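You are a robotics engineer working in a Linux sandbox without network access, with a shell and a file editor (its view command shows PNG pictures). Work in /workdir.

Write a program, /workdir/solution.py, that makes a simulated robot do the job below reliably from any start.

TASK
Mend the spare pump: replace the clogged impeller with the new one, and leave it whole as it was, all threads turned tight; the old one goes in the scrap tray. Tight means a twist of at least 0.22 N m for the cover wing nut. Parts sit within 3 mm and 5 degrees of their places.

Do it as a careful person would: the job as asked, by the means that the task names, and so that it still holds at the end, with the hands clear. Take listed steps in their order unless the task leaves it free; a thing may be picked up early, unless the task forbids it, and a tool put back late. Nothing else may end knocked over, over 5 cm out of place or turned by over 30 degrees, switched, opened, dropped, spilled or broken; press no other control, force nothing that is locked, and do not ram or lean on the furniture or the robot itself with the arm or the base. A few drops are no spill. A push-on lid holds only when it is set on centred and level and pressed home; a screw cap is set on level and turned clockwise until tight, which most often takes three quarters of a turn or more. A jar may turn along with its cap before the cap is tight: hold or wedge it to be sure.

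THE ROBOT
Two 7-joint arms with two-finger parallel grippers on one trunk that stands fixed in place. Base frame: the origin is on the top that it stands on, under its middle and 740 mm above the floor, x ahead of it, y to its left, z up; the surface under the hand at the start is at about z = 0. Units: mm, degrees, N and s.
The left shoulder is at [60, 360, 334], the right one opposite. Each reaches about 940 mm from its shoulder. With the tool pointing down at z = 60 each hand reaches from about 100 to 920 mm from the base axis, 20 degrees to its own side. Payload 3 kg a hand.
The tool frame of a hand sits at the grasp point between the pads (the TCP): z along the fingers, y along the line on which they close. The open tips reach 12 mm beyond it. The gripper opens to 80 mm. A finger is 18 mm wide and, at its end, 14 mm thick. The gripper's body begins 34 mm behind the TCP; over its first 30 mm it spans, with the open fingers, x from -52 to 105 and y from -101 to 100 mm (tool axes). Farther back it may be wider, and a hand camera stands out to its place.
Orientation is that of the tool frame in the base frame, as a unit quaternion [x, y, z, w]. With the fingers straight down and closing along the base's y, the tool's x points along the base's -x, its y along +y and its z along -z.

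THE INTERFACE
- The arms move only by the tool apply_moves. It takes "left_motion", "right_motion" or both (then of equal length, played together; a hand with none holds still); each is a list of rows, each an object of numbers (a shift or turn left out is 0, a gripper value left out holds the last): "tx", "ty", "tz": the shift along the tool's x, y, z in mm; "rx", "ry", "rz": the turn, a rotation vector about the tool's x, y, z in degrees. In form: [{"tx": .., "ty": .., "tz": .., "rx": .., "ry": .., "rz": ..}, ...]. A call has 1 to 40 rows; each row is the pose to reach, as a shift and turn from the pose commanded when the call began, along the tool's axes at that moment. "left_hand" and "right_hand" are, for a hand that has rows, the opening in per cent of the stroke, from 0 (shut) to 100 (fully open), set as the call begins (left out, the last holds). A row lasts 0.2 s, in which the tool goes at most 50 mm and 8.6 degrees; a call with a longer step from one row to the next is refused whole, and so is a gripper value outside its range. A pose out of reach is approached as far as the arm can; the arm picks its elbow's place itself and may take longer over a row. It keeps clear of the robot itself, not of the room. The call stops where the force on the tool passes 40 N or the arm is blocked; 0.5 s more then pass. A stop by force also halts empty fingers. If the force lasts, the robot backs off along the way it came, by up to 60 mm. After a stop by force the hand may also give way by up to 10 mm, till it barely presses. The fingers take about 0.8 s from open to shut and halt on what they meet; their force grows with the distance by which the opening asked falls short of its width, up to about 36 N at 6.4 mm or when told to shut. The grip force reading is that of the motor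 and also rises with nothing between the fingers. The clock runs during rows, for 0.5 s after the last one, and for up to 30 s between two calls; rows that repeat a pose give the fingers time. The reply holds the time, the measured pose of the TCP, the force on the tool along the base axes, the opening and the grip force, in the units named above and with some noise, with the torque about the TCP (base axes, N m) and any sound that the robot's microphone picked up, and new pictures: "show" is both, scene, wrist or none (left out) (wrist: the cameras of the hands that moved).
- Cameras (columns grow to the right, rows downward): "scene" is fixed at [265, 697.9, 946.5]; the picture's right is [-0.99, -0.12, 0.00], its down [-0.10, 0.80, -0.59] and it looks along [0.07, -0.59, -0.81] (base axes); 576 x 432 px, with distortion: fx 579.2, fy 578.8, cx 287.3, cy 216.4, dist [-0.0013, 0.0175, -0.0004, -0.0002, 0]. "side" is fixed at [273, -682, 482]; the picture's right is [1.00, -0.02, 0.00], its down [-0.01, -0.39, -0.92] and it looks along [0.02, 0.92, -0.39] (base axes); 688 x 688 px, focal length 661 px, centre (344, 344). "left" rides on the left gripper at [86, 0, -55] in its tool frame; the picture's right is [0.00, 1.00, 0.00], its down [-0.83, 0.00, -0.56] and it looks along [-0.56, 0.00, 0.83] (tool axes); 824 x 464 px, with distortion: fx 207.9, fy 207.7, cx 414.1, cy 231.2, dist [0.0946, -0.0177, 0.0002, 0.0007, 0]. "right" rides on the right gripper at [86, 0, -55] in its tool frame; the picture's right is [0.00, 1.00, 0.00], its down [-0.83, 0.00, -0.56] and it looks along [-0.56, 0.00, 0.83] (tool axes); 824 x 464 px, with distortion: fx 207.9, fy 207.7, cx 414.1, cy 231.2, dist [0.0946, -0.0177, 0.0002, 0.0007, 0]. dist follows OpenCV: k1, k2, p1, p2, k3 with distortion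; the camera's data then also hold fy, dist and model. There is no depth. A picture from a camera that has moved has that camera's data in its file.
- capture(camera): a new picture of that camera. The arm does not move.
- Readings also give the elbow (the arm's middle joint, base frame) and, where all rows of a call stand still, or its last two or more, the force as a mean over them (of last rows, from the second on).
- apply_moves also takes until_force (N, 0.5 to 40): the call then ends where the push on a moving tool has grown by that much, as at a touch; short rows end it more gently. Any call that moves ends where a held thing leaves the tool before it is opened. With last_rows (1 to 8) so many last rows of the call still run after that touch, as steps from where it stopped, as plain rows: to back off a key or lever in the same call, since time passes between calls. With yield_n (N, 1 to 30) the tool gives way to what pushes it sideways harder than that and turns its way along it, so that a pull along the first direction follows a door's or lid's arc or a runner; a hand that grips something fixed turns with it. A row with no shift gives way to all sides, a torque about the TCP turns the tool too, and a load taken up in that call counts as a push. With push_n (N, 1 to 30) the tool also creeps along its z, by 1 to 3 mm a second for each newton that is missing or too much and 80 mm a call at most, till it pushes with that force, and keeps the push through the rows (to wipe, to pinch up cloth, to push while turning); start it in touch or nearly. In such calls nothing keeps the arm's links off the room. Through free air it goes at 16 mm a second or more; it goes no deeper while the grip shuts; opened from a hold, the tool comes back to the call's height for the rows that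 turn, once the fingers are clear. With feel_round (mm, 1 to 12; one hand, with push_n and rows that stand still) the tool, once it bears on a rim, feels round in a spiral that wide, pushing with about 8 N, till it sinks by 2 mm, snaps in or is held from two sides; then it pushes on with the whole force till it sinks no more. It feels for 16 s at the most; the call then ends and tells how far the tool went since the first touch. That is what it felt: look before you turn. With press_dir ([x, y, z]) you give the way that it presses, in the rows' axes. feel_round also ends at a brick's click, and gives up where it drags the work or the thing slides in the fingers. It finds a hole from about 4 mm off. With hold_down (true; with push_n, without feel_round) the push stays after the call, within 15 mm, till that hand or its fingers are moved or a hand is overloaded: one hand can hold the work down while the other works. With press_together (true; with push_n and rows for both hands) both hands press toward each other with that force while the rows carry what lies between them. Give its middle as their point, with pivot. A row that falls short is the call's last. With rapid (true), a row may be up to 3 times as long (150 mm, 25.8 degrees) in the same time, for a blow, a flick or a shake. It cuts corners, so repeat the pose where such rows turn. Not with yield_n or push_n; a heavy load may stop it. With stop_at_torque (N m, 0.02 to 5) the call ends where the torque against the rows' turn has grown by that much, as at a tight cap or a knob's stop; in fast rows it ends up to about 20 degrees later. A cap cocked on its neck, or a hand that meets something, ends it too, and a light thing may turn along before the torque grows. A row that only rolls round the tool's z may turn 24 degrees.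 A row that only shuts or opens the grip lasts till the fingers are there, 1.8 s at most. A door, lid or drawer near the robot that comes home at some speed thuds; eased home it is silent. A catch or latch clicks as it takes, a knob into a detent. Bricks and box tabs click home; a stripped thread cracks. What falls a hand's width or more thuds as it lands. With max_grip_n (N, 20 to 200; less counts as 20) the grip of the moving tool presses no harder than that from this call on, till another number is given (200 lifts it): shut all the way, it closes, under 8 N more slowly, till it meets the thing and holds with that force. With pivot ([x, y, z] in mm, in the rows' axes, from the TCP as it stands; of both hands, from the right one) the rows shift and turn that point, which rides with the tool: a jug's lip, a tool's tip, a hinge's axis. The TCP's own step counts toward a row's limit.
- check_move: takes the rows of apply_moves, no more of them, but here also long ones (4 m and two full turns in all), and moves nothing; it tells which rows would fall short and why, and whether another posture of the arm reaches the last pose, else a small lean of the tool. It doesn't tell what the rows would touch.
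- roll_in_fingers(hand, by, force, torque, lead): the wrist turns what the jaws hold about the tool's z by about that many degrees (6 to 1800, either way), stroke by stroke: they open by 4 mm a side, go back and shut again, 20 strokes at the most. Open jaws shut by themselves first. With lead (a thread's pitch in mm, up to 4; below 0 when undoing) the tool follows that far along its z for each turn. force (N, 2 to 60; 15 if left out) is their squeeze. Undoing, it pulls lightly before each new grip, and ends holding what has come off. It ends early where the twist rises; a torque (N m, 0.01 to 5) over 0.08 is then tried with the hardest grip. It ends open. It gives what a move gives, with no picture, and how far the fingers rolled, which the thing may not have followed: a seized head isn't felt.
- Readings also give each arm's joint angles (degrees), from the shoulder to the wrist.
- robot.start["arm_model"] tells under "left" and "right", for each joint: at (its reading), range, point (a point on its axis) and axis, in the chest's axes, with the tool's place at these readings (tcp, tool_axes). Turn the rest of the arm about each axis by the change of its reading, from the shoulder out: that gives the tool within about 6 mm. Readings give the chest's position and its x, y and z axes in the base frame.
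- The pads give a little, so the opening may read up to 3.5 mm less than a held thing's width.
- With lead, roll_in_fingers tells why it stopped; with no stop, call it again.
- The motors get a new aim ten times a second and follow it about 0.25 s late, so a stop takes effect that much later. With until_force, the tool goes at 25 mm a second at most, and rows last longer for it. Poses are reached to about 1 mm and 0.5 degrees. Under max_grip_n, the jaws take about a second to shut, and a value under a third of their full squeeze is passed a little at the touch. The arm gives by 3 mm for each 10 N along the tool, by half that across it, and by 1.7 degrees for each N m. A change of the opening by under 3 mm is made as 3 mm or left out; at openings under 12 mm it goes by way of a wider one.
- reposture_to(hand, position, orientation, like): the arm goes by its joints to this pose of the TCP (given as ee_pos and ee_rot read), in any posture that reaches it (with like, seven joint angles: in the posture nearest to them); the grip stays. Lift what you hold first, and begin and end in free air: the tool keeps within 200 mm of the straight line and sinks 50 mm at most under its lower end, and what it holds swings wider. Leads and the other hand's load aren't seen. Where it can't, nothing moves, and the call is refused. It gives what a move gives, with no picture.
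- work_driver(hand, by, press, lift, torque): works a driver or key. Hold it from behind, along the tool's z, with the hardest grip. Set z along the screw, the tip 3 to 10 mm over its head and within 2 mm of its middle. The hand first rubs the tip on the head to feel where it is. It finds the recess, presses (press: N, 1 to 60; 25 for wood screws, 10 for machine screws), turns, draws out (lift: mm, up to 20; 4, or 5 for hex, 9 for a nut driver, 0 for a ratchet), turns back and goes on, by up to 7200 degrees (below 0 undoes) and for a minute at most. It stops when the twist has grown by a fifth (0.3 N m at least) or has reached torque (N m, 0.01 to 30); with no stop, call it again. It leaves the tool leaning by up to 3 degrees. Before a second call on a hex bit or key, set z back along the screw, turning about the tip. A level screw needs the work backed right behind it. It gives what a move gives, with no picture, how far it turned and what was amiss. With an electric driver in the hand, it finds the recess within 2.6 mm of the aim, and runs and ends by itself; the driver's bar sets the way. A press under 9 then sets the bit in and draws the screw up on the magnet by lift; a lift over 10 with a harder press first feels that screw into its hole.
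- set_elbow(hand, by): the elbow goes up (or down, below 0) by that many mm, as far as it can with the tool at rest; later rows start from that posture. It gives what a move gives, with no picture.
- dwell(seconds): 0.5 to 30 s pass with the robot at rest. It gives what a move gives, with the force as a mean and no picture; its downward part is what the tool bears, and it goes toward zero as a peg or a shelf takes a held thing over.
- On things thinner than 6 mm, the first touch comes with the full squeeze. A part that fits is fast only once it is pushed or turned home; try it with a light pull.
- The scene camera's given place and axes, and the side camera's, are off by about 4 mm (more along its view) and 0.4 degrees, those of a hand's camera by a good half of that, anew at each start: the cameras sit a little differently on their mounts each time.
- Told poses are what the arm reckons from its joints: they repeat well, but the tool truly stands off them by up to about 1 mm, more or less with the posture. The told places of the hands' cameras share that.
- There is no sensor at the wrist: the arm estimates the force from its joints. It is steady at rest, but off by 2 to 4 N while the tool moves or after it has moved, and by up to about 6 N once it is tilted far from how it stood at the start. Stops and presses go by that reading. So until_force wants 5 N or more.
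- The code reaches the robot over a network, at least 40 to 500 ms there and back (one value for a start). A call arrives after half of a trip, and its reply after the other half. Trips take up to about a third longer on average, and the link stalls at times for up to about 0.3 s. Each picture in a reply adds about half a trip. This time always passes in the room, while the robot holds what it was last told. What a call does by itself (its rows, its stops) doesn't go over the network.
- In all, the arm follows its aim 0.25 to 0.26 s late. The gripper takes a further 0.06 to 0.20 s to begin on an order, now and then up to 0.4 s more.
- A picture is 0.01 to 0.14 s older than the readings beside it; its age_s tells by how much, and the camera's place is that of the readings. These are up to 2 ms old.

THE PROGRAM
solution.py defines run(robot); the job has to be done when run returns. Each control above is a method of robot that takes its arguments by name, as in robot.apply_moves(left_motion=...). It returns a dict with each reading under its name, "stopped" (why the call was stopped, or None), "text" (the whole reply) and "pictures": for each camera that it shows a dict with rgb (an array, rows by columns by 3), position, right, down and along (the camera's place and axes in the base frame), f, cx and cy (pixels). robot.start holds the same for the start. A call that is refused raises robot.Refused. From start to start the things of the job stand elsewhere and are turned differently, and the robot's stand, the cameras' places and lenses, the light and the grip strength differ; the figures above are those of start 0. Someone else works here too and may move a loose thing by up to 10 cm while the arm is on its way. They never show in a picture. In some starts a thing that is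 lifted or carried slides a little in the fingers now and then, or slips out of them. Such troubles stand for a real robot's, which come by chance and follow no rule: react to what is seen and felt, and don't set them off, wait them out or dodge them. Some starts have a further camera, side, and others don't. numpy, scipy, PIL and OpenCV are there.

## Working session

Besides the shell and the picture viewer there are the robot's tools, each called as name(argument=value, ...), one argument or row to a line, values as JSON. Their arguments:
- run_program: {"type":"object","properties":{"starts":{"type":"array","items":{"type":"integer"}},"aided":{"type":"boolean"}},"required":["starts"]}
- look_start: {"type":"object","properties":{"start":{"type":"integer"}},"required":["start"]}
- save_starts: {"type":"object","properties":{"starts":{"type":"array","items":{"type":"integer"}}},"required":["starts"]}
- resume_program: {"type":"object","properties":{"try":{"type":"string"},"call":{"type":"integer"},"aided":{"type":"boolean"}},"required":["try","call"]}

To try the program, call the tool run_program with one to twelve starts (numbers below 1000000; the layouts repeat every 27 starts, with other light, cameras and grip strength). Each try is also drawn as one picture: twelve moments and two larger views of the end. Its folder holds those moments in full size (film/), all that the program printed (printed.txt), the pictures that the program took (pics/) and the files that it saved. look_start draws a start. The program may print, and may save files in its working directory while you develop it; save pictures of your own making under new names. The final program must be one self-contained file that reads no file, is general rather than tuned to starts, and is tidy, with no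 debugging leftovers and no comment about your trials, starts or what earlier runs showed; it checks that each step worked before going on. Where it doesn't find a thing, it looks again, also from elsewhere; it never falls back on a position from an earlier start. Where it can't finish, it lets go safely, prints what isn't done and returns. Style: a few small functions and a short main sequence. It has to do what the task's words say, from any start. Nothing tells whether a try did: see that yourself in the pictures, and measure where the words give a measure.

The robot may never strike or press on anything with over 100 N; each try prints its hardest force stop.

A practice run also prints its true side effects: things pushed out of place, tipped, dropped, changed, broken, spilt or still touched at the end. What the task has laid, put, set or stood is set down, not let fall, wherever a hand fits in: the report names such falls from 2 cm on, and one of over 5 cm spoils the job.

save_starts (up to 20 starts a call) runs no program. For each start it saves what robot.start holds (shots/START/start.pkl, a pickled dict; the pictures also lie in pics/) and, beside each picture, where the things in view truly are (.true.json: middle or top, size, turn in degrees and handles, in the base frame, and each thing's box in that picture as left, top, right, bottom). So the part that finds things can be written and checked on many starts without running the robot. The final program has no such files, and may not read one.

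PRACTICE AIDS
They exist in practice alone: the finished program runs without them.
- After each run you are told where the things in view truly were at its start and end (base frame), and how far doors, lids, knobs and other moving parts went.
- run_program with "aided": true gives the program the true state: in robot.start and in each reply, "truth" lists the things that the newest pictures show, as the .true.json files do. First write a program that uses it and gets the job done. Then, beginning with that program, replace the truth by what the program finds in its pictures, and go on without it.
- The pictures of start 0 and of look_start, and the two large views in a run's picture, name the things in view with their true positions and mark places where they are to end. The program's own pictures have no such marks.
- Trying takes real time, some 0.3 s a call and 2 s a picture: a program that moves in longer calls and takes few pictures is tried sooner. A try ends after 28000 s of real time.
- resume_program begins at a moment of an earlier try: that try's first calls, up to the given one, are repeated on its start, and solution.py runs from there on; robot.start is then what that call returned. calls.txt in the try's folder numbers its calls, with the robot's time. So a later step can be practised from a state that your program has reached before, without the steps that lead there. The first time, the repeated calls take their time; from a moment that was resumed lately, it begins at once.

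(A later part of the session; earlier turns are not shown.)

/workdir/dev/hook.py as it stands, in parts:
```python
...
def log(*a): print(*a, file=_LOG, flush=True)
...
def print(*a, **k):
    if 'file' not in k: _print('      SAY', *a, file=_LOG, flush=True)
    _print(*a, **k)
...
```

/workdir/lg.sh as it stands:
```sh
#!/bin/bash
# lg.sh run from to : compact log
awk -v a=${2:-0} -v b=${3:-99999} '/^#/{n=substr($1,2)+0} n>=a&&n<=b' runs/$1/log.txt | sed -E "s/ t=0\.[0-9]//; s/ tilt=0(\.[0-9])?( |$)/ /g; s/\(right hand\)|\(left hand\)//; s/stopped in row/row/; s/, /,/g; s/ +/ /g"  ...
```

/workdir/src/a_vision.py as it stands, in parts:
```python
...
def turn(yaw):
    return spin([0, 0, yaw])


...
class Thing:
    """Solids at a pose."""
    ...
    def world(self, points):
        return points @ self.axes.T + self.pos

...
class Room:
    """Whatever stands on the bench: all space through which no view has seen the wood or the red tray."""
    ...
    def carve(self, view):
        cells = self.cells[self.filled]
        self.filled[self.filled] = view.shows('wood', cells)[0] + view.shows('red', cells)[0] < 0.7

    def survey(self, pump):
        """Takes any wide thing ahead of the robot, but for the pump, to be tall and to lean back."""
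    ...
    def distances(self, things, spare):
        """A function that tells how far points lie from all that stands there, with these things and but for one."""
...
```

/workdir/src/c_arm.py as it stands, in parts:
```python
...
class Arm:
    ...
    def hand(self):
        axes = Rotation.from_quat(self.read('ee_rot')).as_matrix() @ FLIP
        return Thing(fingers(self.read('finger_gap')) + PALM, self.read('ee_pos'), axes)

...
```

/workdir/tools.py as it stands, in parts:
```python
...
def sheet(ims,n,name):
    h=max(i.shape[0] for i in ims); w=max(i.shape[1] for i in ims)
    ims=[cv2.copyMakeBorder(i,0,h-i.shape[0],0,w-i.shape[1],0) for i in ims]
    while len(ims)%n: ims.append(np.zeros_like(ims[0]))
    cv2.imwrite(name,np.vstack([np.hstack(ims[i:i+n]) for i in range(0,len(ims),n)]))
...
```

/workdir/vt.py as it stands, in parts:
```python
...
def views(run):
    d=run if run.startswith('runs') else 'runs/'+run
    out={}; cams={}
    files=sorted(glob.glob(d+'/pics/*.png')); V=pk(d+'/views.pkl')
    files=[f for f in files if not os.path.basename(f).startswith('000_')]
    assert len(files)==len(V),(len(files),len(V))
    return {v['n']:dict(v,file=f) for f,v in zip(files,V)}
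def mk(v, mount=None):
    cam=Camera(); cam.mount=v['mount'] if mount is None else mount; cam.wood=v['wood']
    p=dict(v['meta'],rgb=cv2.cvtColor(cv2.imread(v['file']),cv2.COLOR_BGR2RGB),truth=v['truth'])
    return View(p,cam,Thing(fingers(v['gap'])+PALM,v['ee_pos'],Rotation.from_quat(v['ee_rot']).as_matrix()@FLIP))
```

run_program(
  starts=[108,109,110,111,112,113,114,115,116,117,118,119],
  aided=true,
)

```text
start 108: the program ran to its end; ended at 471 s after 549 calls; force stops 0; side effects: none; picture: runs/028_start108/film.png
truly, at the start (base frame, mm): new impeller middle [138.0, -53.0, 15.0], turned -27.0 degrees; pump cover middle [245.0, 150.0, 106.0], turned -90.0 degrees; shaft cap middle [245.0, 150.0, 105.0], turned -90.0 degrees; cover wing nut middle [245.0, 218.0, 105.0], turned -90.0 degrees; cover wing nut middle [245.0, 82.0, 105.0], turned -90.0 degrees; scrap top [307.0, -58.0, 4.0], turned -76.0 degrees; pump leaflet middle [567.0, 267.0, 133.0], turned -73.0 degrees; scrap tray middle [307.0, -58.0, 14.0], turned -76.0 degrees
truly, at the end (base frame, mm): new impeller middle [138.0, -53.0, 15.0], turned -27.0 degrees; pump cover middle [245.0, 150.0, 106.0], turned -90.0 degrees; shaft cap middle [245.0, 150.0, 105.0], turned -90.0 degrees; cover wing nut middle [375.0, -15.0, 8.0], turned -84.0 degrees; cover wing nut middle [245.0, 82.0, 105.0], turned -90.0 degrees; scrap top [307.0, -58.0, 4.0], turned -76.0 degrees; spare pump body middle [258.0, 150.0, 53.0], turned -90.0 degrees; scrap tray middle [307.0, -58.0, 14.0], turned -76.0 degrees; pump leaflet middle [567.0, 267.0, 133.0], turned -73.0 degrees; penlight middle [190.0, -210.0, 11.0], turned 1.0 degrees
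Trouble: a part slipped out of the fingers
Trouble: the wing nut is not where it was
Trouble: the wing nut is not where it was
Trouble: the wing nut is nowhere to be seen
Trouble: the wing nut is nowhere to be seen
Trouble: the right arm can't reach [244. 218. 180.]
Trouble: the right arm can't reach [244. 218. 180.]
Trouble: the wing nut is nowhere to be seen
Not done: remove wing nut
Not done: remove wing nut
Not done: remove cover
Not done: remove shaft cap
Not done: scrap clogged impeller
Not done: mount new impeller
Not done: press on shaft cap
Not done: mount cover
Not done: screw on wing nut
Not done: screw on wing nut
Not done: tighten wing nut
Not done: tighten wing nut

start 109: the program ran to its end; ended at 989 s after 972 calls; force stops 1, the hardest at 40 N; side effects: sp old was dropped, not set down; picture: runs/028_start109/film.png
truly, at the start (base frame, mm): new impeller middle [124.0, 36.0, 15.0], turned 54.0 degrees; pump cover middle [295.0, 200.0, 106.0], turned -90.0 degrees; cover wing nut middle [295.0, 268.0, 105.0], turned -90.0 degrees; cover wing nut middle [295.0, 132.0, 105.0], turned -90.0 degrees; scrap top [438.0, -15.0, 4.0], turned -92.0 degrees; scrap tray middle [438.0, -15.0, 14.0], turned -92.0 degrees; pump leaflet middle [622.0, 198.0, 133.0], turned -91.0 degrees; spare pump body middle [308.0, 200.0, 53.0], turned -90.0 degrees; penlight middle [240.0, -160.0, 11.0], turned 1.0 degrees
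truly, at the end (base frame, mm): new impeller middle [295.0, 200.0, 81.0], turned -89.0 degrees; pump cover middle [480.0, -220.0, 26.0], turned -90.0 degrees; shaft cap middle [323.0, 102.0, 8.0], turned -38.0 degrees; cover wing nut middle [219.0, 60.0, 11.0], turned 50.0 degrees; cover wing nut middle [259.0, 21.0, 11.0], turned -59.0 degrees; clogged impeller middle [431.0, -36.0, 19.0], turned -98.0 degrees; scrap top [440.0, -15.0, 4.0], turned -92.0 degrees; spare pump body middle [308.0, 200.0, 53.0], turned -90.0 degrees; scrap tray middle [440.0, -15.0, 14.0], turned -92.0 degrees; pump leaflet middle [622.0, 198.0, 133.0], turned -91.0 degrees; penlight middle [240.0, -160.0, 11.0], turned 1.0 degrees; grease tub middle [80.0, -120.0, 35.0], turned -86.0 degrees
Trouble: a part slipped out of the fingers
Trouble: a part slipped out of the fingers
Trouble: a part slipped out of the fingers
Trouble: a part slipped out of the fingers
Trouble: a part slipped out of the fingers
Trouble: a part slipped out of the fingers
Trouble: the fingers don't get round the shaft cap
Trouble: the fingers don't get round the shaft cap
Trouble: the fingers don't get round the shaft cap
Trouble: the fingers don't get round the shaft cap
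Trouble: the fingers don't get round the shaft cap
Trouble: the fingers don't get round the shaft cap
Trouble: the fingers don't get round the shaft cap
Not done: press on shaft cap
Not done: mount cover
Not done: screw on wing nut
Not done: screw on wing nut
Not done: tighten wing nut
Not done: tighten wing nut

start 110: the program ran to its end; ended at 1104 s after 1390 calls; force stops 0; side effects: none; picture: runs/028_start110/film.png
truly, at the start (base frame, mm): new impeller middle [139.0, -84.0, 15.0], turned -174.0 degrees; pump cover middle [195.0, 150.0, 106.0], turned -90.0 degrees; shaft cap middle [195.0, 150.0, 105.0], turned -90.0 degrees; cover wing nut middle [195.0, 218.0, 105.0], turned -90.0 degrees; cover wing nut middle [195.0, 82.0, 105.0], turned -90.0 degrees; clogged impeller middle [195.0, 150.0, 81.0], turned -90.0 degrees; scrap top [260.0, -103.0, 4.0], turned -92.0 degrees; pump leaflet middle [522.0, 96.0, 133.0], turned -98.0 degrees
truly, at the end (base frame, mm): new impeller middle [195.0, 150.0, 81.0], turned 90.0 degrees; pump cover middle [195.0, 150.0, 106.0], turned -90.0 degrees; shaft cap middle [195.0, 150.0, 105.0], turned -80.0 degrees; cover wing nut middle [322.0, 38.0, 8.0], turned 152.0 degrees; cover wing nut middle [321.0, 279.0, 11.0], turned -75.0 degrees; clogged impeller middle [261.0, -101.0, 19.0], turned -90.0 degrees; scrap top [260.0, -103.0, 4.0], turned -92.0 degrees; spare pump body middle [208.0, 150.0, 53.0], turned -90.0 degrees; pump leaflet middle [522.0, 96.0, 133.0], turned -98.0 degrees; scrap tray middle [260.0, -103.0, 14.0], turned -92.0 degrees
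Trouble: a part slipped out of the fingers
Trouble: a part slipped out of the fingers
Trouble: a part slipped out of the fingers
Trouble: a part slipped out of the fingers
Trouble: a part slipped out of the fingers
Trouble: a part slipped out of the fingers
Trouble: a part slipped out of the fingers
Trouble: a part slipped out of the fingers
Trouble: a part slipped out of the fingers
Trouble: the wing nut is nowhere to be seen
Trouble: the wing nut is nowhere to be seen
Trouble: the wing nut is nowhere to be seen
Trouble: the wing nut is nowhere to be seen
Trouble: the wing nut is nowhere to be seen
Trouble: the wing nut is nowhere to be seen
Not done: screw on wing nut
Not done: screw on wing nut
Not done: tighten wing nut
Not done: tighten wing nut

start 111: the program ran to its end; ended at 792 s after 791 calls; force stops 0; side effects: none; picture: runs/028_start111/film.png
truly, at the start (base frame, mm): new impeller middle [223.0, -60.0, 15.0], turned -81.0 degrees; pump cover middle [295.0, 150.0, 106.0], turned -90.0 degrees; shaft cap middle [295.0, 150.0, 105.0], turned -90.0 degrees; cover wing nut middle [295.0, 218.0, 105.0], turned -90.0 degrees; cover wing nut middle [295.0, 82.0, 105.0], turned -90.0 degrees; scrap top [427.0, -68.0, 4.0], turned -85.0 degrees; scrap tray middle [427.0, -68.0, 14.0], turned -85.0 degrees; pump leaflet middle [648.0, 115.0, 133.0], turned -84.0 degrees; spare pump body middle [308.0, 150.0, 53.0], turned -90.0 degrees; penlight middle [240.0, -210.0, 11.0], turned 1.0 degrees
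truly, at the end (base frame, mm): 
Trouble: a part slipped out of the fingers
Trouble: a part slipped out of the fingers
Trouble: a part slipped out of the fingers
Trouble: the hand has met something on its way
Trouble: the fingers don't get round the shaft cap
Trouble: the fingers don't get round the shaft cap
Trouble: the fingers don't get round the shaft cap
Trouble: the fingers don't get round the shaft cap
Trouble: the right arm can't reach [290.  51.  41.]
Trouble: the fingers don't get round the shaft cap
Trouble: the fingers don't get round the shaft cap
Trouble: the right arm can't reach [290.  52.  41.]
Not done: press on shaft cap
Not done: mount cover
Not done: screw on wing nut
Not done: screw on wing nut
Not done: tighten wing nut
Not done: tighten wing nut

start 112: the program ran to its end; ended at 729 s after 897 calls; force stops 0; side effects: none; picture: runs/028_start112/film.png
truly, at the start (base frame, mm): new impeller middle [218.0, 48.0, 15.0], turned -136.0 degrees; pump cover middle [245.0, 200.0, 106.0], turned -90.0 degrees; shaft cap middle [245.0, 200.0, 105.0], turned -90.0 degrees; cover wing nut middle [245.0, 268.0, 105.0], turned -90.0 degrees; cover wing nut middle [245.0, 132.0, 105.0], turned -90.0 degrees; scrap top [345.0, -30.0, 4.0], turned -90.0 degrees; pump leaflet middle [577.0, 207.0, 133.0], turned -75.0 degrees; scrap tray middle [345.0, -30.0, 14.0], turned -90.0 degrees; spare pump body middle [258.0, 200.0, 53.0], turned -90.0 degrees
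truly, at the end (base frame, mm): new impeller middle [245.0, 200.0, 81.0], turned -150.0 degrees; pump cover middle [245.0, 201.0, 106.0], turned -90.0 degrees; shaft cap middle [245.0, 200.0, 105.0], turned -90.0 degrees; cover wing nut middle [245.0, 268.0, 105.0], turned 168.0 degrees; cover wing nut middle [335.0, 99.0, 8.0], turned -50.0 degrees; clogged impeller middle [346.0, -29.0, 19.0], turned -59.0 degrees; scrap top [345.0, -30.0, 4.0], turned -90.0 degrees; spare pump body middle [258.0, 200.0, 53.0], turned -90.0 degrees; scrap tray middle [345.0, -30.0, 14.0], turned -90.0 degrees; pump leaflet middle [577.0, 207.0, 133.0], turned -75.0 degrees; penlight middle [190.0, -160.0, 11.0], turned 1.0 degrees
Trouble: a part slipped out of the fingers
Trouble: the right arm can't get at the place
Trouble: a part slipped out of the fingers
Trouble: a part slipped out of the fingers
Trouble: the wing nut is not where it was
Trouble: the right arm can't get at the place
Trouble: the right arm can't get at the place
Trouble: the right arm can't get at the place
Trouble: the right arm can't get at the place
Trouble: the right arm can't get at the place
Trouble: the right arm can't get at the place
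Trouble: the right arm can't get at the place
Not done: screw on wing nut
Not done: tighten wing nut
Not done: tighten wing nut

start 113: the program ran to its end; ended at 642 s after 821 calls; force stops 0; side effects: sp old was dropped, not set down; picture: runs/028_start113/film.png
truly, at the start (base frame, mm): new impeller middle [239.0, 53.0, 15.0], turned 13.0 degrees; pump cover middle [295.0, 200.0, 106.0], turned -90.0 degrees; shaft cap middle [295.0, 200.0, 105.0], turned -90.0 degrees; cover wing nut middle [295.0, 268.0, 105.0], turned -90.0 degrees; cover wing nut middle [295.0, 132.0, 105.0], turned -90.0 degrees; scrap top [409.0, -72.0, 4.0], turned -106.0 degrees; pump leaflet middle [532.0, 278.0, 133.0], turned -94.0 degrees; scrap tray middle [409.0, -72.0, 14.0], turned -106.0 degrees
truly, at the end (base frame, mm): new impeller middle [295.0, 201.0, 81.0], turned 29.0 degrees; pump cover middle [540.0, -178.0, 26.0], turned -90.0 degrees; shaft cap middle [212.0, 63.0, 10.0], turned 173.0 degrees; cover wing nut middle [200.0, -19.0, 11.0], turned 104.0 degrees; cover wing nut middle [300.0, 1.0, 11.0], turned -15.0 degrees; clogged impeller middle [409.0, -72.0, 19.0], turned -127.0 degrees; scrap top [409.0, -72.0, 4.0], turned -106.0 degrees; spare pump body middle [308.0, 200.0, 53.0], turned -90.0 degrees; grease tub middle [80.0, -120.0, 35.0], turned -86.0 degrees; penlight middle [240.0, -160.0, 11.0], turned 1.0 degrees; scrap tray middle [409.0, -72.0, 14.0], turned -106.0 degrees; pump leaflet middle [532.0, 278.0, 133.0], turned -94.0 degrees
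Trouble: a part slipped out of the fingers
Trouble: a part slipped out of the fingers
Trouble: a part slipped out of the fingers
Trouble: a part slipped out of the fingers
Trouble: a part slipped out of the fingers
Trouble: a part slipped out of the fingers
Trouble: the shaft cap is not where it was
Trouble: the shaft cap is not where it was
Trouble: the shaft cap is not where it was
Trouble: the shaft cap is not where it was
Trouble: the shaft cap is not where it was
Trouble: the fingers don't get round the shaft cap
Not done: press on shaft cap
Not done: mount cover
Not done: screw on wing nut
Not done: screw on wing nut
Not done: tighten wing nut
Not done: tighten wing nut

start 114: the program ran to its end; ended at 785 s after 875 calls; force stops 3, the hardest at 46 N; side effects: none; picture: runs/028_start114/film.png
truly, at the start (base frame, mm): new impeller middle [248.0, 4.0, 15.0], turned -107.0 degrees; pump cover middle [295.0, 200.0, 106.0], turned -90.0 degrees; shaft cap middle [295.0, 200.0, 105.0], turned -90.0 degrees; cover wing nut middle [295.0, 268.0, 105.0], turned -90.0 degrees; cover wing nut middle [295.0, 132.0, 105.0], turned -90.0 degrees; scrap top [472.0, -35.0, 4.0], turned -76.0 degrees; pump leaflet middle [579.0, 325.0, 133.0], turned -92.0 degrees; scrap tray middle [472.0, -35.0, 14.0], turned -76.0 degrees
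truly, at the end (base frame, mm): new impeller middle [295.0, 200.0, 81.0], turned -90.0 degrees; pump cover middle [440.0, -239.0, 26.0], turned -90.0 degrees; shaft cap middle [151.0, -104.0, 8.0], turned -85.0 degrees; cover wing nut middle [335.0, 58.0, 8.0], turned 84.0 degrees; cover wing nut middle [360.0, 61.0, 11.0], turned -80.0 degrees; clogged impeller middle [473.0, -34.0, 19.0], turned -102.0 degrees; scrap top [473.0, -34.0, 4.0], turned -76.0 degrees; grease tub middle [63.0, -122.0, 35.0], turned -94.0 degrees; penlight middle [240.0, -160.0, 11.0], turned 1.0 degrees; spare pump body middle [308.0, 200.0, 53.0], turned -90.0 degrees; scrap tray middle [473.0, -34.0, 14.0], turned -76.0 degrees
Trouble: a part slipped out of the fingers
Trouble: the wing nut is nowhere to be seen
Trouble: the right arm can't get at the place
Trouble: a part slipped out of the fingers
Trouble: the fingers don't get round the wing nut
Trouble: a part slipped out of the fingers
Trouble: a part slipped out of the fingers
Trouble: the right arm can't reach [ 151. -104.   41.]
Trouble: the right arm can't reach [ 152. -104.   41.]
Trouble: stopped in row 9 (right hand): the force on the tool passed its limit at 40 N (the readings are from after the stop); the commanded pose is now the measured one
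Trouble: the right arm can't reach [ 151. -104.   41.]
Trouble: stopped in row 9 (right hand): the force on the tool passed its limit at 46 N (the readings are from after the stop); the commanded pose is now the measured one
Trouble: the right arm can't reach [ 151. -104.   41.]
Trouble: the right arm can't reach [ 151. -104.   41.]
Trouble: stopped in row 9 (right hand): the force on the tool passed its limit at 46 N (the readings are from after the stop); the commanded pose is now the measured one
Not done: press on shaft cap
Not done: mount cover
Not done: screw on wing nut
Not done: screw on wing nut
Not done: tighten wing nut
Not done: tighten wing nut

start 115: the program ran to its end; ended at 1496 s after 1388 calls; force stops 0; side effects: none; picture: runs/028_start115/film.png
truly, at the start (base frame, mm): new impeller middle [119.0, -11.0, 15.0], turned -34.0 degrees; pump cover middle [195.0, 200.0, 106.0], turned -90.0 degrees; shaft cap middle [195.0, 200.0, 105.0], turned -90.0 degrees; cover wing nut middle [195.0, 268.0, 105.0], turned -90.0 degrees; cover wing nut middle [195.0, 132.0, 105.0], turned -90.0 degrees; clogged impeller middle [195.0, 200.0, 81.0], turned -90.0 degrees; scrap top [272.0, 10.0, 4.0], turned -96.0 degrees; pump leaflet middle [557.0, 267.0, 133.0], turned -79.0 degrees; scrap tray middle [272.0, 10.0, 14.0], turned -96.0 degrees
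truly, at the end (base frame, mm): new impeller middle [195.0, 200.0, 81.0], turned -150.0 degrees; pump cover middle [195.0, 200.0, 106.0], turned -90.0 degrees; shaft cap middle [195.0, 200.0, 105.0], turned -87.0 degrees; cover wing nut middle [306.0, 49.0, 12.0], turned 116.0 degrees; cover wing nut middle [380.0, -60.0, 11.0], turned -27.0 degrees; clogged impeller middle [272.0, 11.0, 19.0], turned -90.0 degrees; scrap top [272.0, 10.0, 4.0], turned -96.0 degrees; penlight middle [140.0, -160.0, 11.0], turned 1.0 degrees; scrap tray middle [272.0, 10.0, 14.0], turned -96.0 degrees
Trouble: a part slipped out of the fingers
Trouble: a part slipped out of the fingers
Trouble: a part slipped out of the fingers
Trouble: a part slipped out of the fingers
Trouble: a part slipped out of the fingers
Trouble: a part slipped out of the fingers
Trouble: the wing nut is nowhere to be seen
Trouble: the wing nut is nowhere to be seen
Trouble: the wing nut is nowhere to be seen
Trouble: the wing nut is nowhere to be seen
Trouble: the wing nut is nowhere to be seen
Trouble: the wing nut is nowhere to be seen
Trouble: the wing nut is nowhere to be seen
Not done: screw on wing nut
Not done: screw on wing nut
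Not done: tighten wing nut
Not done: tighten wing nut

start 116: the program ran to its end; ended at 915 s after 1002 calls; force stops 0; side effects: none; picture: runs/028_start116/film.png
truly, at the start (base frame, mm): new impeller middle [237.0, 45.0, 15.0], turned 10.0 degrees; pump cover middle [295.0, 200.0, 106.0], turned -90.0 degrees; shaft cap middle [295.0, 200.0, 105.0], turned -90.0 degrees; cover wing nut middle [295.0, 268.0, 105.0], turned -90.0 degrees; cover wing nut middle [295.0, 132.0, 105.0], turned -90.0 degrees; scrap top [403.0, -17.0, 4.0], turned -86.0 degrees; pump leaflet middle [604.0, 201.0, 133.0], turned -91.0 degrees; scrap tray middle [403.0, -17.0, 14.0], turned -86.0 degrees; spare pump body middle [308.0, 200.0, 53.0], turned -90.0 degrees
truly, at the end (base frame, mm): new impeller middle [295.0, 199.0, 81.0], turned 30.0 degrees; pump cover middle [294.0, 200.0, 106.0], turned -90.0 degrees; shaft cap middle [295.0, 200.0, 105.0], turned -70.0 degrees; cover wing nut middle [294.0, 268.0, 105.0], turned 135.0 degrees; cover wing nut middle [295.0, 132.0, 105.0], turned -47.0 degrees; clogged impeller middle [405.0, -16.0, 19.0], turned -135.0 degrees; scrap top [404.0, -17.0, 4.0], turned -86.0 degrees; spare pump body middle [308.0, 200.0, 53.0], turned -90.0 degrees; scrap tray middle [404.0, -17.0, 14.0], turned -86.0 degrees; pump leaflet middle [604.0, 201.0, 133.0], turned -91.0 degrees; penlight middle [240.0, -160.0, 11.0], turned 1.0 degrees; grease tub middle [80.0, -120.0, 35.0], turned -86.0 degrees
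Trouble: a part slipped out of the fingers
Trouble: the wing nut has slid in the fingers

start 117: the program ran to its end; ended at 984 s after 1134 calls; force stops 0; side effects: none; picture: runs/028_start117/film.png
truly, at the start (base frame, mm): new impeller middle [114.0, -15.0, 15.0], turned 76.0 degrees; pump cover middle [245.0, 150.0, 106.0], turned -90.0 degrees; shaft cap middle [245.0, 150.0, 105.0], turned -90.0 degrees; cover wing nut middle [245.0, 218.0, 105.0], turned -90.0 degrees; cover wing nut middle [245.0, 82.0, 105.0], turned -90.0 degrees; scrap top [382.0, -68.0, 4.0], turned -70.0 degrees; pump leaflet middle [518.0, 257.0, 133.0], turned -87.0 degrees; scrap tray middle [382.0, -68.0, 14.0], turned -70.0 degrees; spare pump body middle [258.0, 150.0, 53.0], turned -90.0 degrees
truly, at the end (base frame, mm): new impeller middle [222.0, -44.0, 18.0], turned -140.0 degrees; pump cover middle [441.0, -300.0, 26.0], turned -90.0 degrees; shaft cap middle [361.0, -200.0, 8.0], turned -90.0 degrees; cover wing nut middle [24.0, 106.0, 8.0], turned -120.0 degrees; cover wing nut middle [243.0, -92.0, 11.0], turned -126.0 degrees; clogged impeller middle [381.0, -67.0, 19.0], turned -90.0 degrees; scrap top [382.0, -68.0, 4.0], turned -70.0 degrees; spare pump body middle [258.0, 150.0, 53.0], turned -90.0 degrees; pump leaflet middle [518.0, 257.0, 133.0], turned -87.0 degrees; scrap tray middle [382.0, -68.0, 14.0], turned -70.0 degrees; penlight middle [190.0, -210.0, 11.0], turned 1.0 degrees
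Trouble: a part slipped out of the fingers
Trouble: a part slipped out of the fingers
Trouble: a part slipped out of the fingers
Trouble: a part slipped out of the fingers
Trouble: the new impeller is nowhere to be seen
Trouble: the new impeller is nowhere to be seen
Trouble: the new impeller is nowhere to be seen
Trouble: the new impeller is nowhere to be seen
Trouble: the new impeller is nowhere to be seen
Trouble: the new impeller is nowhere to be seen
Trouble: the new impeller is nowhere to be seen
Not done: mount new impeller
Not done: press on shaft cap
Not done: mount cover
Not done: screw on wing nut
Not done: screw on wing nut
Not done: tighten wing nut
Not done: tighten wing nut

start 118: the program ran to its end; ended at 896 s after 1001 calls; force stops 0; side effects: none; picture: runs/028_start118/film.png
truly, at the start (base frame, mm): new impeller middle [149.0, -61.0, 15.0], turned -67.0 degrees; pump cover middle [245.0, 150.0, 106.0], turned -90.0 degrees; shaft cap middle [245.0, 150.0, 105.0], turned -90.0 degrees; cover wing nut middle [245.0, 218.0, 105.0], turned -90.0 degrees; cover wing nut middle [245.0, 82.0, 105.0], turned -90.0 degrees; scrap top [354.0, -107.0, 4.0], turned -118.0 degrees; pump leaflet middle [557.0, 259.0, 133.0], turned -95.0 degrees; scrap tray middle [354.0, -107.0, 14.0], turned -118.0 degrees
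truly, at the end (base frame, mm): new impeller middle [245.0, 150.0, 81.0], turned -150.0 degrees; pump cover middle [245.0, 150.0, 106.0], turned -90.0 degrees; shaft cap middle [245.0, 150.0, 105.0], turned -90.0 degrees; cover wing nut middle [245.0, 218.0, 105.0], turned 139.0 degrees; cover wing nut middle [245.0, 82.0, 105.0], turned -43.0 degrees; clogged impeller middle [355.0, -106.0, 19.0], turned -90.0 degrees; scrap top [355.0, -106.0, 4.0], turned -118.0 degrees; spare pump body middle [258.0, 150.0, 53.0], turned -90.0 degrees; scrap tray middle [355.0, -106.0, 14.0], turned -118.0 degrees; penlight middle [190.0, -210.0, 11.0], turned 1.0 degrees; pump leaflet middle [557.0, 259.0, 133.0], turned -95.0 degrees; grease tub middle [30.0, -170.0, 35.0], turned -86.0 degrees
Trouble: a part slipped out of the fingers

start 119: the program ran to its end; ended at 1079 s after 1051 calls; force stops 0; side effects: none; picture: runs/028_start119/film.png
truly, at the start (base frame, mm): new impeller middle [213.0, -11.0, 15.0], turned 138.0 degrees; pump cover middle [245.0, 150.0, 106.0], turned -90.0 degrees; shaft cap middle [245.0, 150.0, 105.0], turned -90.0 degrees; cover wing nut middle [245.0, 218.0, 105.0], turned -90.0 degrees; cover wing nut middle [245.0, 82.0, 105.0], turned -90.0 degrees; scrap top [393.0, -92.0, 4.0], turned -83.0 degrees; pump leaflet middle [591.0, 73.0, 133.0], turned -88.0 degrees; scrap tray middle [393.0, -92.0, 14.0], turned -83.0 degrees
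truly, at the end (base frame, mm): new impeller middle [242.0, 148.0, 81.0], turned 153.0 degrees; pump cover middle [242.0, 149.0, 106.0], turned -87.0 degrees; shaft cap middle [241.0, 148.0, 105.0], turned -87.0 degrees; cover wing nut middle [238.0, 216.0, 105.0], turned 132.0 degrees; cover wing nut middle [245.0, 80.0, 105.0], turned -45.0 degrees; clogged impeller middle [393.0, -93.0, 19.0], turned -156.0 degrees; scrap top [393.0, -93.0, 4.0], turned -83.0 degrees; spare pump body middle [255.0, 149.0, 53.0], turned -87.0 degrees; scrap tray middle [393.0, -93.0, 14.0], turned -83.0 degrees; pump leaflet middle [591.0, 73.0, 133.0], turned -88.0 degrees; penlight middle [190.0, -210.0, 11.0], turned 1.0 degrees; grease tub middle [30.0, -170.0, 35.0], turned -86.0 degrees
Trouble: a part slipped out of the fingers
Trouble: a part slipped out of the fingers
Trouble: a wing nut doesn't come off
```

```bash
cd /workdir; cat > dr.py <<'E'
import sys,glob,re
for d in sorted(glob.glob(f'runs/{sys.argv[1]}_*')):
    print('==',d[5:]); n=0; cur=None; last=None
    for l in open(d+'/log.txt'):
        if l[0]=='#': n=l.split()[0]
        elif 'DROP' in l:
            m=re.search(r'DROP (.*) in .*hand (\[.*?\]) rel pump (\[.*?\])',l); cur=[n,m[1],m[2],m[3],'']
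        elif 'MOVED' in l:
            m=re.search(r'MOVED (.*?) \[.*?-> (\[.*?\] y\S+ t\S+)',l); last=(m[1],m[2])
            if cur and cur[1].split()[-1] in m[1].split()[-1:] : cur[4]=m[2]
        elif 'slipped out' in l:
            r=lambda s:str([round(float(x)) for x in s.strip('[]').split()]).replace(' ','')
            print(' ',*( [cur[0],cur[1],r(cur[2]),'rel',r(cur[3])[:-1].rsplit(',',1)[0]+']','=>',re.sub(r'\. *|\[ +',' ',cur[4])] if cur else [n,'NATURAL',last])); cur=None
E
python3 dr.py 028
```

```text
== 028_start108
  #76 wing nut [401,0,153] rel [156,-151] => [375 -15 8 ] y-84 t90
== 028_start109
  #190 cover [420,-200,50] rel [124,-400] =>  420 -199 26 ] y-88 t0
  #243 shaft cap [259,-41,19] rel [-36,-241] => [259 -41 8 ] y-76 t0
  #292 clogged impeller [428,-35,286] rel [133,-236] => [460 -32 19 ] y-120 t0
  #349 NATURAL ('new impeller', '[124.  49.  15.] y43 t0')
  #395 new impeller [301,-22,180] rel [5,-222] => [302 -20 15 ] y-37 t0
  #441 shaft cap [324,101,180] rel [28,-100] => [323 102 8 ] y-38 t0
== 028_start110
  #159 cover [399,-220,213] rel [204,-370] =>  397 -224 26 ] y-83 t0
  #207 shaft cap [520,-300,21] rel [326,-450] =>  519 -300 8 ] y-30 t0
  #283 new impeller [580,-299,196] rel [385,-449] =>  602 -302 15 ] y89 t0
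  #304 NATURAL ('new impeller', '[ 628. -202.   15.] y92 t0')
  #328 new impeller [194,150,137] rel [0,1] => [195 150 81 ] y90 t0
  #377 shaft cap [295,30,300] rel [100,-119] => [295 30 8 ] y-80 t0
  #434 cover [420,-281,79] rel [225,-431] =>  411 -281 26 ] y-91 t0
  #483 wing nut [261,19,81] rel [66,-130] => [261 19 11 ] y90 t0
  #506 wing nut [231,109,180] rel [36,-40] => [322 38 8 ] y152 t90
== 028_start111
  #133 wing nut [299,-7,180] rel [5,-157] => [300 -7 11 ] y-112 t0
  #202 shaft cap [280,0,58] rel [-14,-150] => [280 0 8 ] y-90 t0
  #225 shaft cap [280,0,80] rel [-14,-150] => 
== 028_start112
  #135 wing nut [283,71,179] rel [39,-129] => [335 99 8 ] y-50 t90
  #162 cover [441,-180,89] rel [195,-381] =>  440 -177 26 ] y-89 t0
  #263 NATURAL ('new impeller', '[208.  35.  15.] y-141 t0')
== 028_start113
  #131 wing nut [298,65,179] rel [3,-134] => [300 68 11 ] y-55 t0
  #179 cover [562,-78,300] rel [268,-276] => [563 -76 26 ] y-90 t0
  #201 cover [562,-108,180] rel [268,-307] =>  559 -107 26 ] y-90 t0
  #274 clogged impeller [410,-71,168] rel [116,-270] => [408 -71 19 ] y-75 t0
  #351 shaft cap [272,89,180] rel [-23,-110] => [305 76 8 ] y-157 t178
  #374 shaft cap [199,80,99] rel [-96,-119] => [212 63 10 ] y173 t90
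== 028_start114
  #81 wing nut [360,60,113] rel [66,-140] => [335 58 8 ] y84 t90
  #208 wing nut [360,61,153] rel [66,-138] => [360 61 11 ] y-80 t0
  #246 cover [380,-200,45] rel [87,-399] => 
  #342 new impeller [271,101,180] rel [-24,-98] => [225 -69 15 ] y-30 t0
== 028_start115
  #186 shaft cap [328,-144,181] rel [134,-344] =>  574 -406 8 ] y-62 t0
  #227 shaft cap [341,-180,14] rel [146,-380] => 
  #254 shaft cap [381,20,45] rel [186,-179] => [378 -2 8 ] y-163 t0
  #377 shaft cap [340,-180,146] rel [146,-380] =>  340 -180 8 ] y-87 t0
  #428 cover [480,-121,77] rel [285,-320] =>  480 -121 26 ] y-91 t0
  #479 wing nut [286,-18,180] rel [90,-218] => [306 49 12 ] y116 t90
== 028_start116
  #319 wing nut [295,270,133] rel [0,69] => [295 268 113 ] y172 t0
== 028_start117
  #135 wing nut [240,-80,72] rel [-4,-229] => [240 -79 11 ] y-90 t0
  #160 wing nut [380,-200,126] rel [136,-348] =>  380 -198 11 ] y-90 t0
  #211 cover [399,-261,167] rel [157,-409] =>  397 -257 26 ] y-91 t0
  #308 new impeller [243,-24,300] rel [-1,-173] => [222 -44 18 ] y-140 t139
== 028_start118
  #83 wing nut [220,-20,85] rel [-26,-169] => [220 -19 11 ] y60 t0
== 028_start119
  #204 clogged impeller [393,-94,40] rel [148,-242] => [393 -92 19 ] y-165 t0
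  #347 wing nut [245,217,169] rel [-1,68] => [245 218 113 ] y168 t0
```

```bash
cd /workdir; cat t11.py; grep -h "POSE" runs/028_start11[689]/log.txt | cut -c7-100 | head -48; ls runs | grep -E "^02[3-5]" | tr '\n' ' '
```

```text
from roommap import *
ims=[]
for r in sys.argv[1:]:
    V=views(r); n=sorted(V)[6]
    R,V=roomof(r,n); R.survey(R.pump)
    f=R.distances([],type('S',(),dict(host=None)))
    h=(f(R.cells)<0).sum(2)
    k=2
    im=cv2.applyColorMap((h*10).astype(np.uint8),cv2.COLORMAP_JET); im[h==0]=255
    im[(R.from_tall*6<125)&(h==0)]=(200,200,200)
    im=cv2.resize(im[::-1,::-1],None,fx=2,fy=2,interpolation=cv2.INTER_NEAREST)
    L=R.leaf; c=Thing([],L['centre'],turn(L['yaw'])).world(np.array([[1,1,0],[1,-1,0],[-1,-1,0],[-1,1,0]])*np.array(L['size'])/2)
    cv2.polylines(im,[np.c_[(220-(c[:,1]+660)/6)*k,(134-(c[:,0]+60)/6)*k].astype(np.int32)],True,(0,255,0),1)
    cv2.putText(im,r,(5,260),0,.5,(255,255,255))
    ims.append(im)
sheet(ims,4,'v/a.png')
POSE wing nut clear=24 yaw=90 tilt=0 at [219.8 -39.7  13.3]
POSE wing nut clear=23 yaw=90 tilt=0 at [ 399.8 -140.3   13.5]
POSE cover clear=28 yaw=90 tilt=0 at [ 460.3 -240.    42.6]
POSE shaft cap clear=17 yaw=60 tilt=0 at [279.8 -39.7  13.6]
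POSE clogged impeller clear=17 yaw=45 tilt=0 at [404.9 -16.7  33.7]
POSE new impeller clear=34 yaw=62 tilt=0 at [237.3  44.6  29.5]
POSE shaft cap clear=17 yaw=60 tilt=0 at [280.6 -39.1  13.2]
POSE cover clear=28 yaw=90 tilt=0 at [ 461.3 -239.1   42.5]
POSE wing nut clear=24 yaw=90 tilt=0 at [220.2 -39.9  13.5]
POSE wing nut clear=23 yaw=90 tilt=0 at [ 400.5 -140.3   13.5]
POSE wing nut clear=24 yaw=60 tilt=5 at [200.7  81.3  13.4]
POSE wing nut clear=30 yaw=36 tilt=0 at [201.   80.8  13.5]
POSE wing nut clear=17 yaw=60 tilt=0 at [220.  -19.4  13.4]
POSE wing nut clear=18 yaw=60 tilt=0 at [219.8 -19.8  13.5]
POSE wing nut clear=16 yaw=120 tilt=0 at [280.1 -19.6  13.5]
POSE wing nut clear=17 yaw=60 tilt=0 at [200.1   0.   13. ]
POSE cover clear=27 yaw=90 tilt=0 at [ 459.8 -220.2   42.1]
POSE shaft cap clear=15 yaw=90 tilt=0 at [240.1 -60.3  13.4]
POSE clogged impeller clear=16 yaw=90 tilt=0 at [ 355.  -107.3   33.4]
POSE new impeller clear=9 yaw=180 tilt=12 at [150.4 -62.   31. ]
POSE new impeller clear=23 yaw=90 tilt=12 at [ 399.8 -341.3   31. ]
POSE new impeller clear=43 yaw=73 tilt=0 at [ 400.3 -341.5   29.5]
POSE shaft cap clear=14 yaw=90 tilt=0 at [240.4 -59.8  13.2]
POSE cover clear=44 yaw=90 tilt=0 at [ 460.2 -220.4   42.5]
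POSE wing nut clear=11 yaw=120 tilt=0 at [280.6 -19.6  13.5]
POSE wing nut clear=19 yaw=59 tilt=0 at [200.3   0.9  13.5]
POSE wing nut clear=16 yaw=90 tilt=0 at [259.9 -80.1  13.5]
POSE wing nut clear=10 yaw=90 tilt=0 at [340.6  20.1  13.7]
POSE cover clear=28 yaw=90 tilt=0 at [ 400.  -280.    42.5]
POSE shaft cap clear=8 yaw=90 tilt=0 at [340.1 279.8  13.2]
POSE clogged impeller clear=18 yaw=15 tilt=0 at [392.9 -93.3  33.4]
POSE clogged impeller clear=23 yaw=7 tilt=0 at [392.7 -93.1  33.5]
POSE clogged impeller clear=18 yaw=15 tilt=0 at [392.8 -93.3  32.9]
POSE new impeller clear=30 yaw=70 tilt=0 at [213.2 -11.8  29.5]
POSE shaft cap clear=6 yaw=90 tilt=0 at [339.5 281.5  13.2]
POSE cover clear=67 yaw=90 tilt=0 at [ 400.3 -279.5   42.5]
POSE wing nut clear=16 yaw=91 tilt=0 at [260.3 -80.4  13.5]
POSE wing nut clear=8 yaw=92 tilt=0 at [341.3  21.4  13.5]
023_start0 023_start10 023_start11 023_start13 023_start16 023_start2 023_start20 023_start25 023_start3 023_start4 023_start7 023_start8 024_start14 024_start15 024_start17 024_start18 024_start19 024_start21 024_start22 024_start23 024_start24 024_start26 024_start29 024_start52 025_start101 025_start102 025_start103 025_start104 025_start105 025_start106 025_start107 025_start14 025_start18 025_start19 025_start21 025_start24 
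```

```bash
cd /workdir; for r in 111:225:420 114:380:520 109:441:470; do IFS=: read a b c <<< $r; echo == $a; W=200 ./lg.sh 028_start$a $b $c | grep -E "MOVED (shaft|spare)|SAY|POSE shaft|TOUCH|passed" | grep -v "set_down>push\|put_on>push" | head -14; done
```

```text
== 111
 SAY Trouble: a part slipped out of the fingers
 POSE shaft cap clear=1 yaw=105 tilt=24 at [290.6 50.8 15.9]
 SAY Trouble: the hand has met something on its way
 POSE shaft cap clear=3 yaw=75 tilt=24 at [289.8 51.1 15.9]
#322 630.5 pick_up>close_on>push p=[290.2,51.8,42.5] y=75.2 t=24.9 F=[-1.4,-2.6,0.9] Mz=0.13 gap=47.5 ['row 2 : TOUCH']
 SAY Trouble: the fingers don't get round the shaft cap
 POSE shaft cap clear=3 yaw=75 tilt=24 at [289.7 51.1 15.9]
#336 652.9 pick_up>close_on>push p=[290.5,51.6,42.3] y=75.0 t=25.3 F=[-0.7,-0.8,0.8] Mz=0.07 gap=47.5 ['row 2 : TOUCH']
 SAY Trouble: the fingers don't get round the shaft cap
 POSE shaft cap clear=3 yaw=75 tilt=24 at [289.4 51.2 15.9]
#350 675.7 pick_up>close_on>push p=[289.8,51.4,41.9] y=75.2 t=25.3 F=[-1.0,-0.9,-0.2] Mz=-0.02 gap=47.5 ['row 3 : TOUCH']
 SAY Trouble: the fingers don't get round the shaft cap
 POSE shaft cap clear=3 yaw=75 tilt=24 at [289.3 51.1 15.9]
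#364 698.0 pick_up>close_on>push p=[290.5,51.2,42.1] y=75.2 t=25.2 F=[-2.2,-1.9,-0.2] Mz=0.12 gap=47.5 ['row 3 : TOUCH']
== 114
 POSE shaft cap clear=28 yaw=90 at [ 151.2 -104.2 13.2]
 SAY Trouble: the right arm can't reach [ 151. -104. 41.]
 POSE shaft cap clear=28 yaw=90 at [ 151.6 -104.4 13.2]
 SAY Trouble: the right arm can't reach [ 152. -104. 41.]
 POSE shaft cap clear=21 yaw=90 tilt=12 at [ 151.2 -102.9 14.7]
#420 723.4 close_on>travel>go p=[149.8,-102.3,83.8] y=90.9 t=12.3 F=[1.3,-0.2,1.4] Mz=-0.04 gap=48.2 ['stops so far: 1,the hardest at 40 N','row 9 : the force on the tool passed its limit at 40 N (the
 SAY Trouble: row 9 : the force on the tool passed its limit at 40 N (the readings are from after the stop); the commanded pose is now the measured one
 POSE shaft cap clear=28 yaw=90 at [ 151.3 -104.2 13.2]
 SAY Trouble: the right arm can't reach [ 151. -104. 41.]
 POSE shaft cap clear=21 yaw=90 tilt=12 at [ 151.3 -103.1 14.7]
#445 746.4 close_on>travel>go p=[153.4,-96.5,81.0] y=90.6 t=11.7 F=[1.7,-1.2,1.0] Mz=-0.03 gap=48.2 ['stops so far: 2,the hardest at 46 N','row 9 : the force on the tool passed its limit at 46 N (the 
 SAY Trouble: row 9 : the force on the tool passed its limit at 46 N (the readings are from after the stop); the commanded pose is now the measured one
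 POSE shaft cap clear=28 yaw=90 at [ 151.4 -104.2 13.2]
 SAY Trouble: the right arm can't reach [ 151. -104. 41.]
== 109
 MOVED shaft cap [323. 102. 174.] y-38 t0 -> [323. 102. 8.] y-38 t0 z[0.0,16.0] | hand [ 1.6 -0.1 -6.2] y-165 -> [ 1. -0.3 -171.8] y-165
 SAY Trouble: a part slipped out of the fingers
 POSE shaft cap clear=3 yaw=105 tilt=24 at [324.1 99.4 15.9]
#458 881.4 pick_up>close_on>push p=[323.6,100.4,26.0] y=105.3 t=24.3 F=[0.0,1.4,1.9] Mz=0.22 gap=48.2 ['row 6 : TOUCH']
 SAY Trouble: the fingers don't get round the shaft cap
 POSE shaft cap clear=3 yaw=105 tilt=24 at [324.1 99.5 15.9]
#468 898.2 pick_up>close_on>push p=[324.4,100.2,26.1] y=105.4 t=24.1 F=[-0.6,0.7,2.0] Mz=0.17 gap=48.2 ['row 5 : TOUCH']
 SAY Trouble: the fingers don't get round the shaft cap
```

```bash
cd /workdir; cat roommap.py; python3 t11.py 028_start108 028_start109 028_start110 028_start111 028_start112 028_start113 028_start114 028_start115 028_start116 028_start117 028_start118 028_start119
```

```text
from vt import *
import sys
def roomof(run, upto=9999):
    V=views(run); R=Room(); cams={}
    for n,v in V.items():
        if n>upto: break
        if v['wood'] is None or (n<=7): v['wood']=None; v['mount']=np.zeros(6)
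        w=mk(v)
        if w.hand.pos[2]>170 and v['gap']>26 and 'set_down' not in v['who']: R.carve(w)
    T=truth(int(run.split('start')[1])); R.pump=Thing([],[t for t in T if t['name']=='pump cover'][0]['centre']); R.leaf=[t for t in T if 'leaflet' in t['name']][0]
    return R,V
def draw(R,k=3):
    f=R.solids(R.pump)[0]
    h=(f*np.arange(1,25)).max(2)
    im=cv2.applyColorMap((h*10).astype(np.uint8),cv2.COLORMAP_JET); im[h==0]=255
    im=cv2.resize(im[::-1,::-1],None,fx=k,fy=k,interpolation=cv2.INTER_NEAREST)
    for x in range(0,701,100):
        r=int((134-(x+60)/6)*k); cv2.line(im,(0,r),(im.shape[1],r),(128,128,128)); cv2.putText(im,str(x),(0,r),0,.4,(0,0,0))
    for y in range(-600,601,100):
        c=int((220-(y+660)/6)*k); cv2.line(im,(c,0),(c,im.shape[0]),(128,128,128)); cv2.putText(im,str(y),(c,12),0,.4,(0,0,0))
    L=R.leaf; c=Thing([],L['centre'],turn(L['yaw'])).world(np.array([[1,1,0],[1,-1,0],[-1,-1,0],[-1,1,0]])*np.array(L['size'])/2)
    cv2.polylines(im,[np.c_[(220-(c[:,1]+660)/6)*k,(134-(c[:,0]+60)/6)*k].astype(np.int32)],True,(0,255,0),1)
    return im
if __name__=='__main__':
    sheet([draw(roomof(r.split(':')[0],int((r+':9999').split(':')[1]))[0],2) for r in sys.argv[1:]],4,'v/a.png')Traceback (most recent call last):
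  File "/workdir/t11.py", line 5, in <module>
    R,V=roomof(r,n); R.survey(R.pump)
        ~~~~~~^^^^^
  File "/workdir/roommap.py", line 10, in roomof
    T=truth(int(run.split('start')[1])); R.pump=Thing([],[t for t in T if t['name']=='pump cover'][0]['centre']); R.leaf=[t for t in T if 'leaflet' in t['name']][0]
  File "/workdir/tools.py", line 3, in truth
    def truth(s): return json.load(open(f'/workdir/shots/{s}/pics/000_scene.true.json'))['things']
                                   ~~~~^^^^^^^^^^^^^^^^^^^^^^^^^^^^^^^^^^^^^^^^^^^^^^^^
FileNotFoundError: [Errno 2] No such file or directory: '/workdir/shots/108/pics/000_scene.true.json'
```

View /workdir/v/a.png

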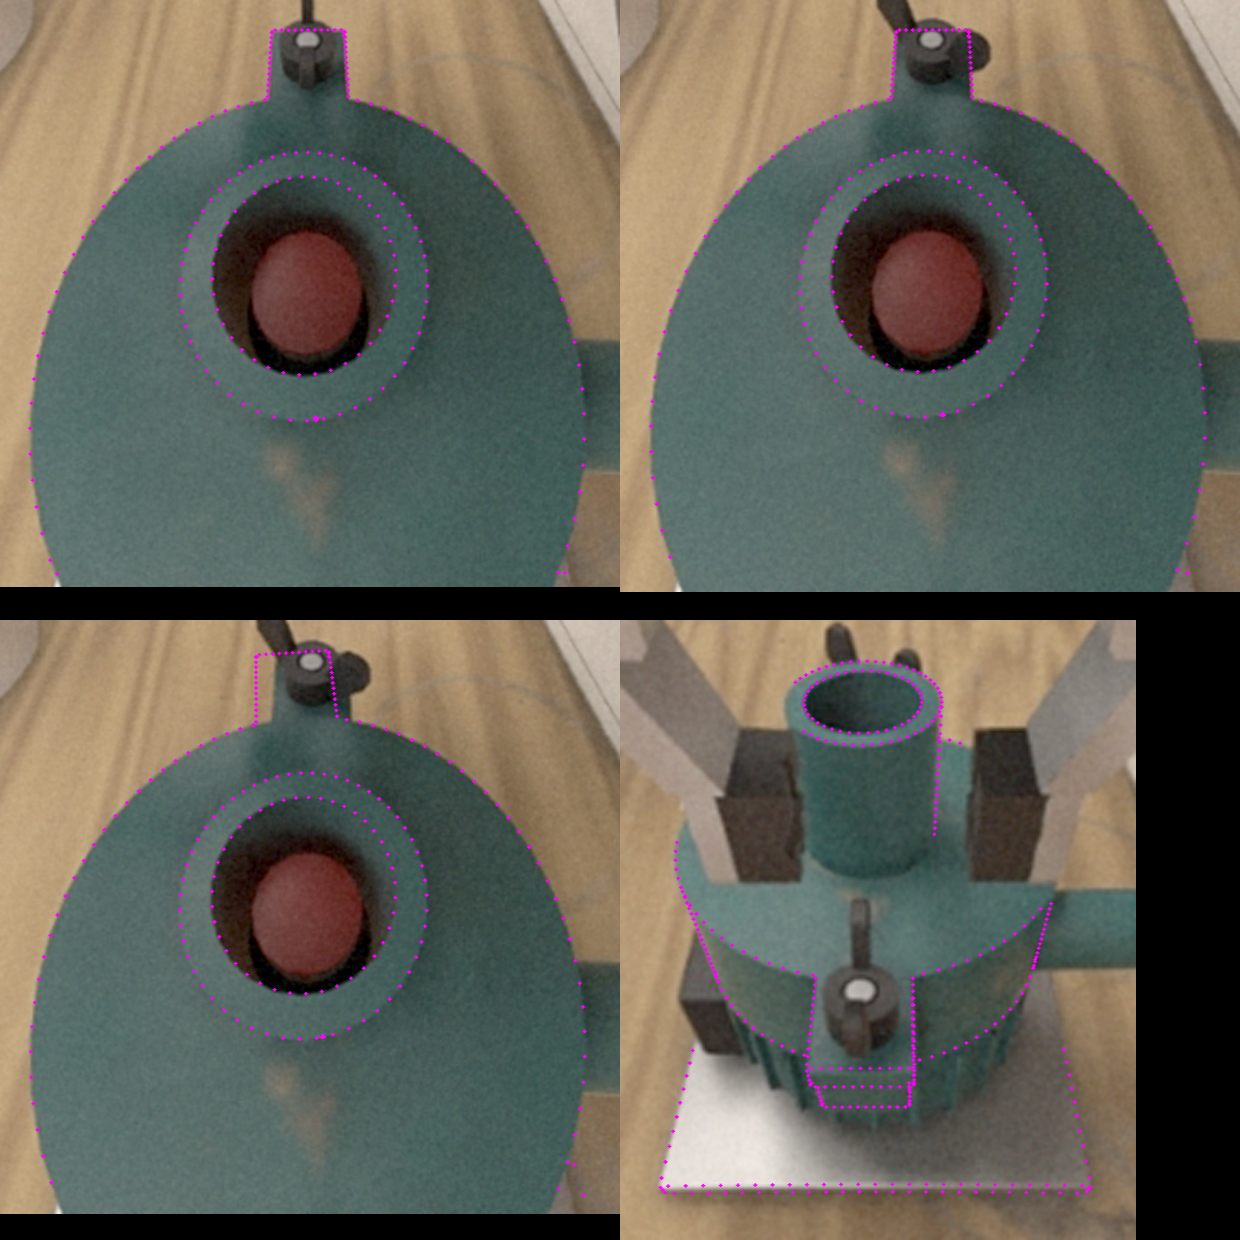

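```bash
cd /workdir; cat > t15.py <<'E'
from vt import *
import sys
def roomof(run, count):
    V=views(run); R=Room(); T={}
    for i,(n,v) in enumerate(V.items()):
        for t in v['truth']: T.setdefault(t['name'],t)
        if i>=count: continue
        if v['wood'] is None or (n<=7): v['wood']=None; v['mount']=np.zeros(6)
        w=mk(v)
        if w.hand.pos[2]>170 and v['gap']>26 and 'set_down' not in v['who']: R.carve(w)
        if i==6: R.pump=Thing([],T['pump cover']['centre']); R.survey(R.pump)
    return R,T
if __name__=='__main__':
  ims=[]
  for r in sys.argv[2:]:
    R,T=roomof(r,int(sys.argv[1]))
    f=R.distances([],type('S',(),dict(host=None)))
    h=(f(R.cells)<0).sum(2); k=2
    im=cv2.applyColorMap((h*10).astype(np.uint8),cv2.COLORMAP_JET); im[h==0]=255
    im[(R.from_tall*6<125)&(h==0)]=(200,200,200)
    im=cv2.resize(im[::-1,::-1],None,fx=k,fy=k,interpolation=cv2.INTER_NEAREST)
    for name in ('pump leaflet','grease tub','penlight'):
        if name in T:
            L=T[name]; c=Thing([],L['centre'],turn(L['yaw'])).world(np.array([[1,1,0],[1,-1,0],[-1,-1,0],[-1,1,0]])*np.array(L['size'])/2)
            cv2.polylines(im,[np.c_[(220-(c[:,1]+660)/6)*k,(134-(c[:,0]+60)/6)*k].astype(np.int32)],True,(255,0,255),1)
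    cv2.putText(im,r,(5,260),0,.5,(0,160,0))
    ims.append(im)
  print(T.get('grease tub'))
  sheet(ims,3,'v/a.png')
E
python3 t15.py 10 028_start108 028_start109 028_start110 028_start111 028_start112 028_start113 028_start114 028_start115 028_start116 028_start117 028_start118 028_start119
```

```text
{'name': 'grease tub', 'centre': [30.0, -170.0, 35.0], 'size': [96.0, 96.0, 70.0], 'yaw': -86.0, 'tilt': 0, 'foot_top_z': [0.0, 71.0]}
```

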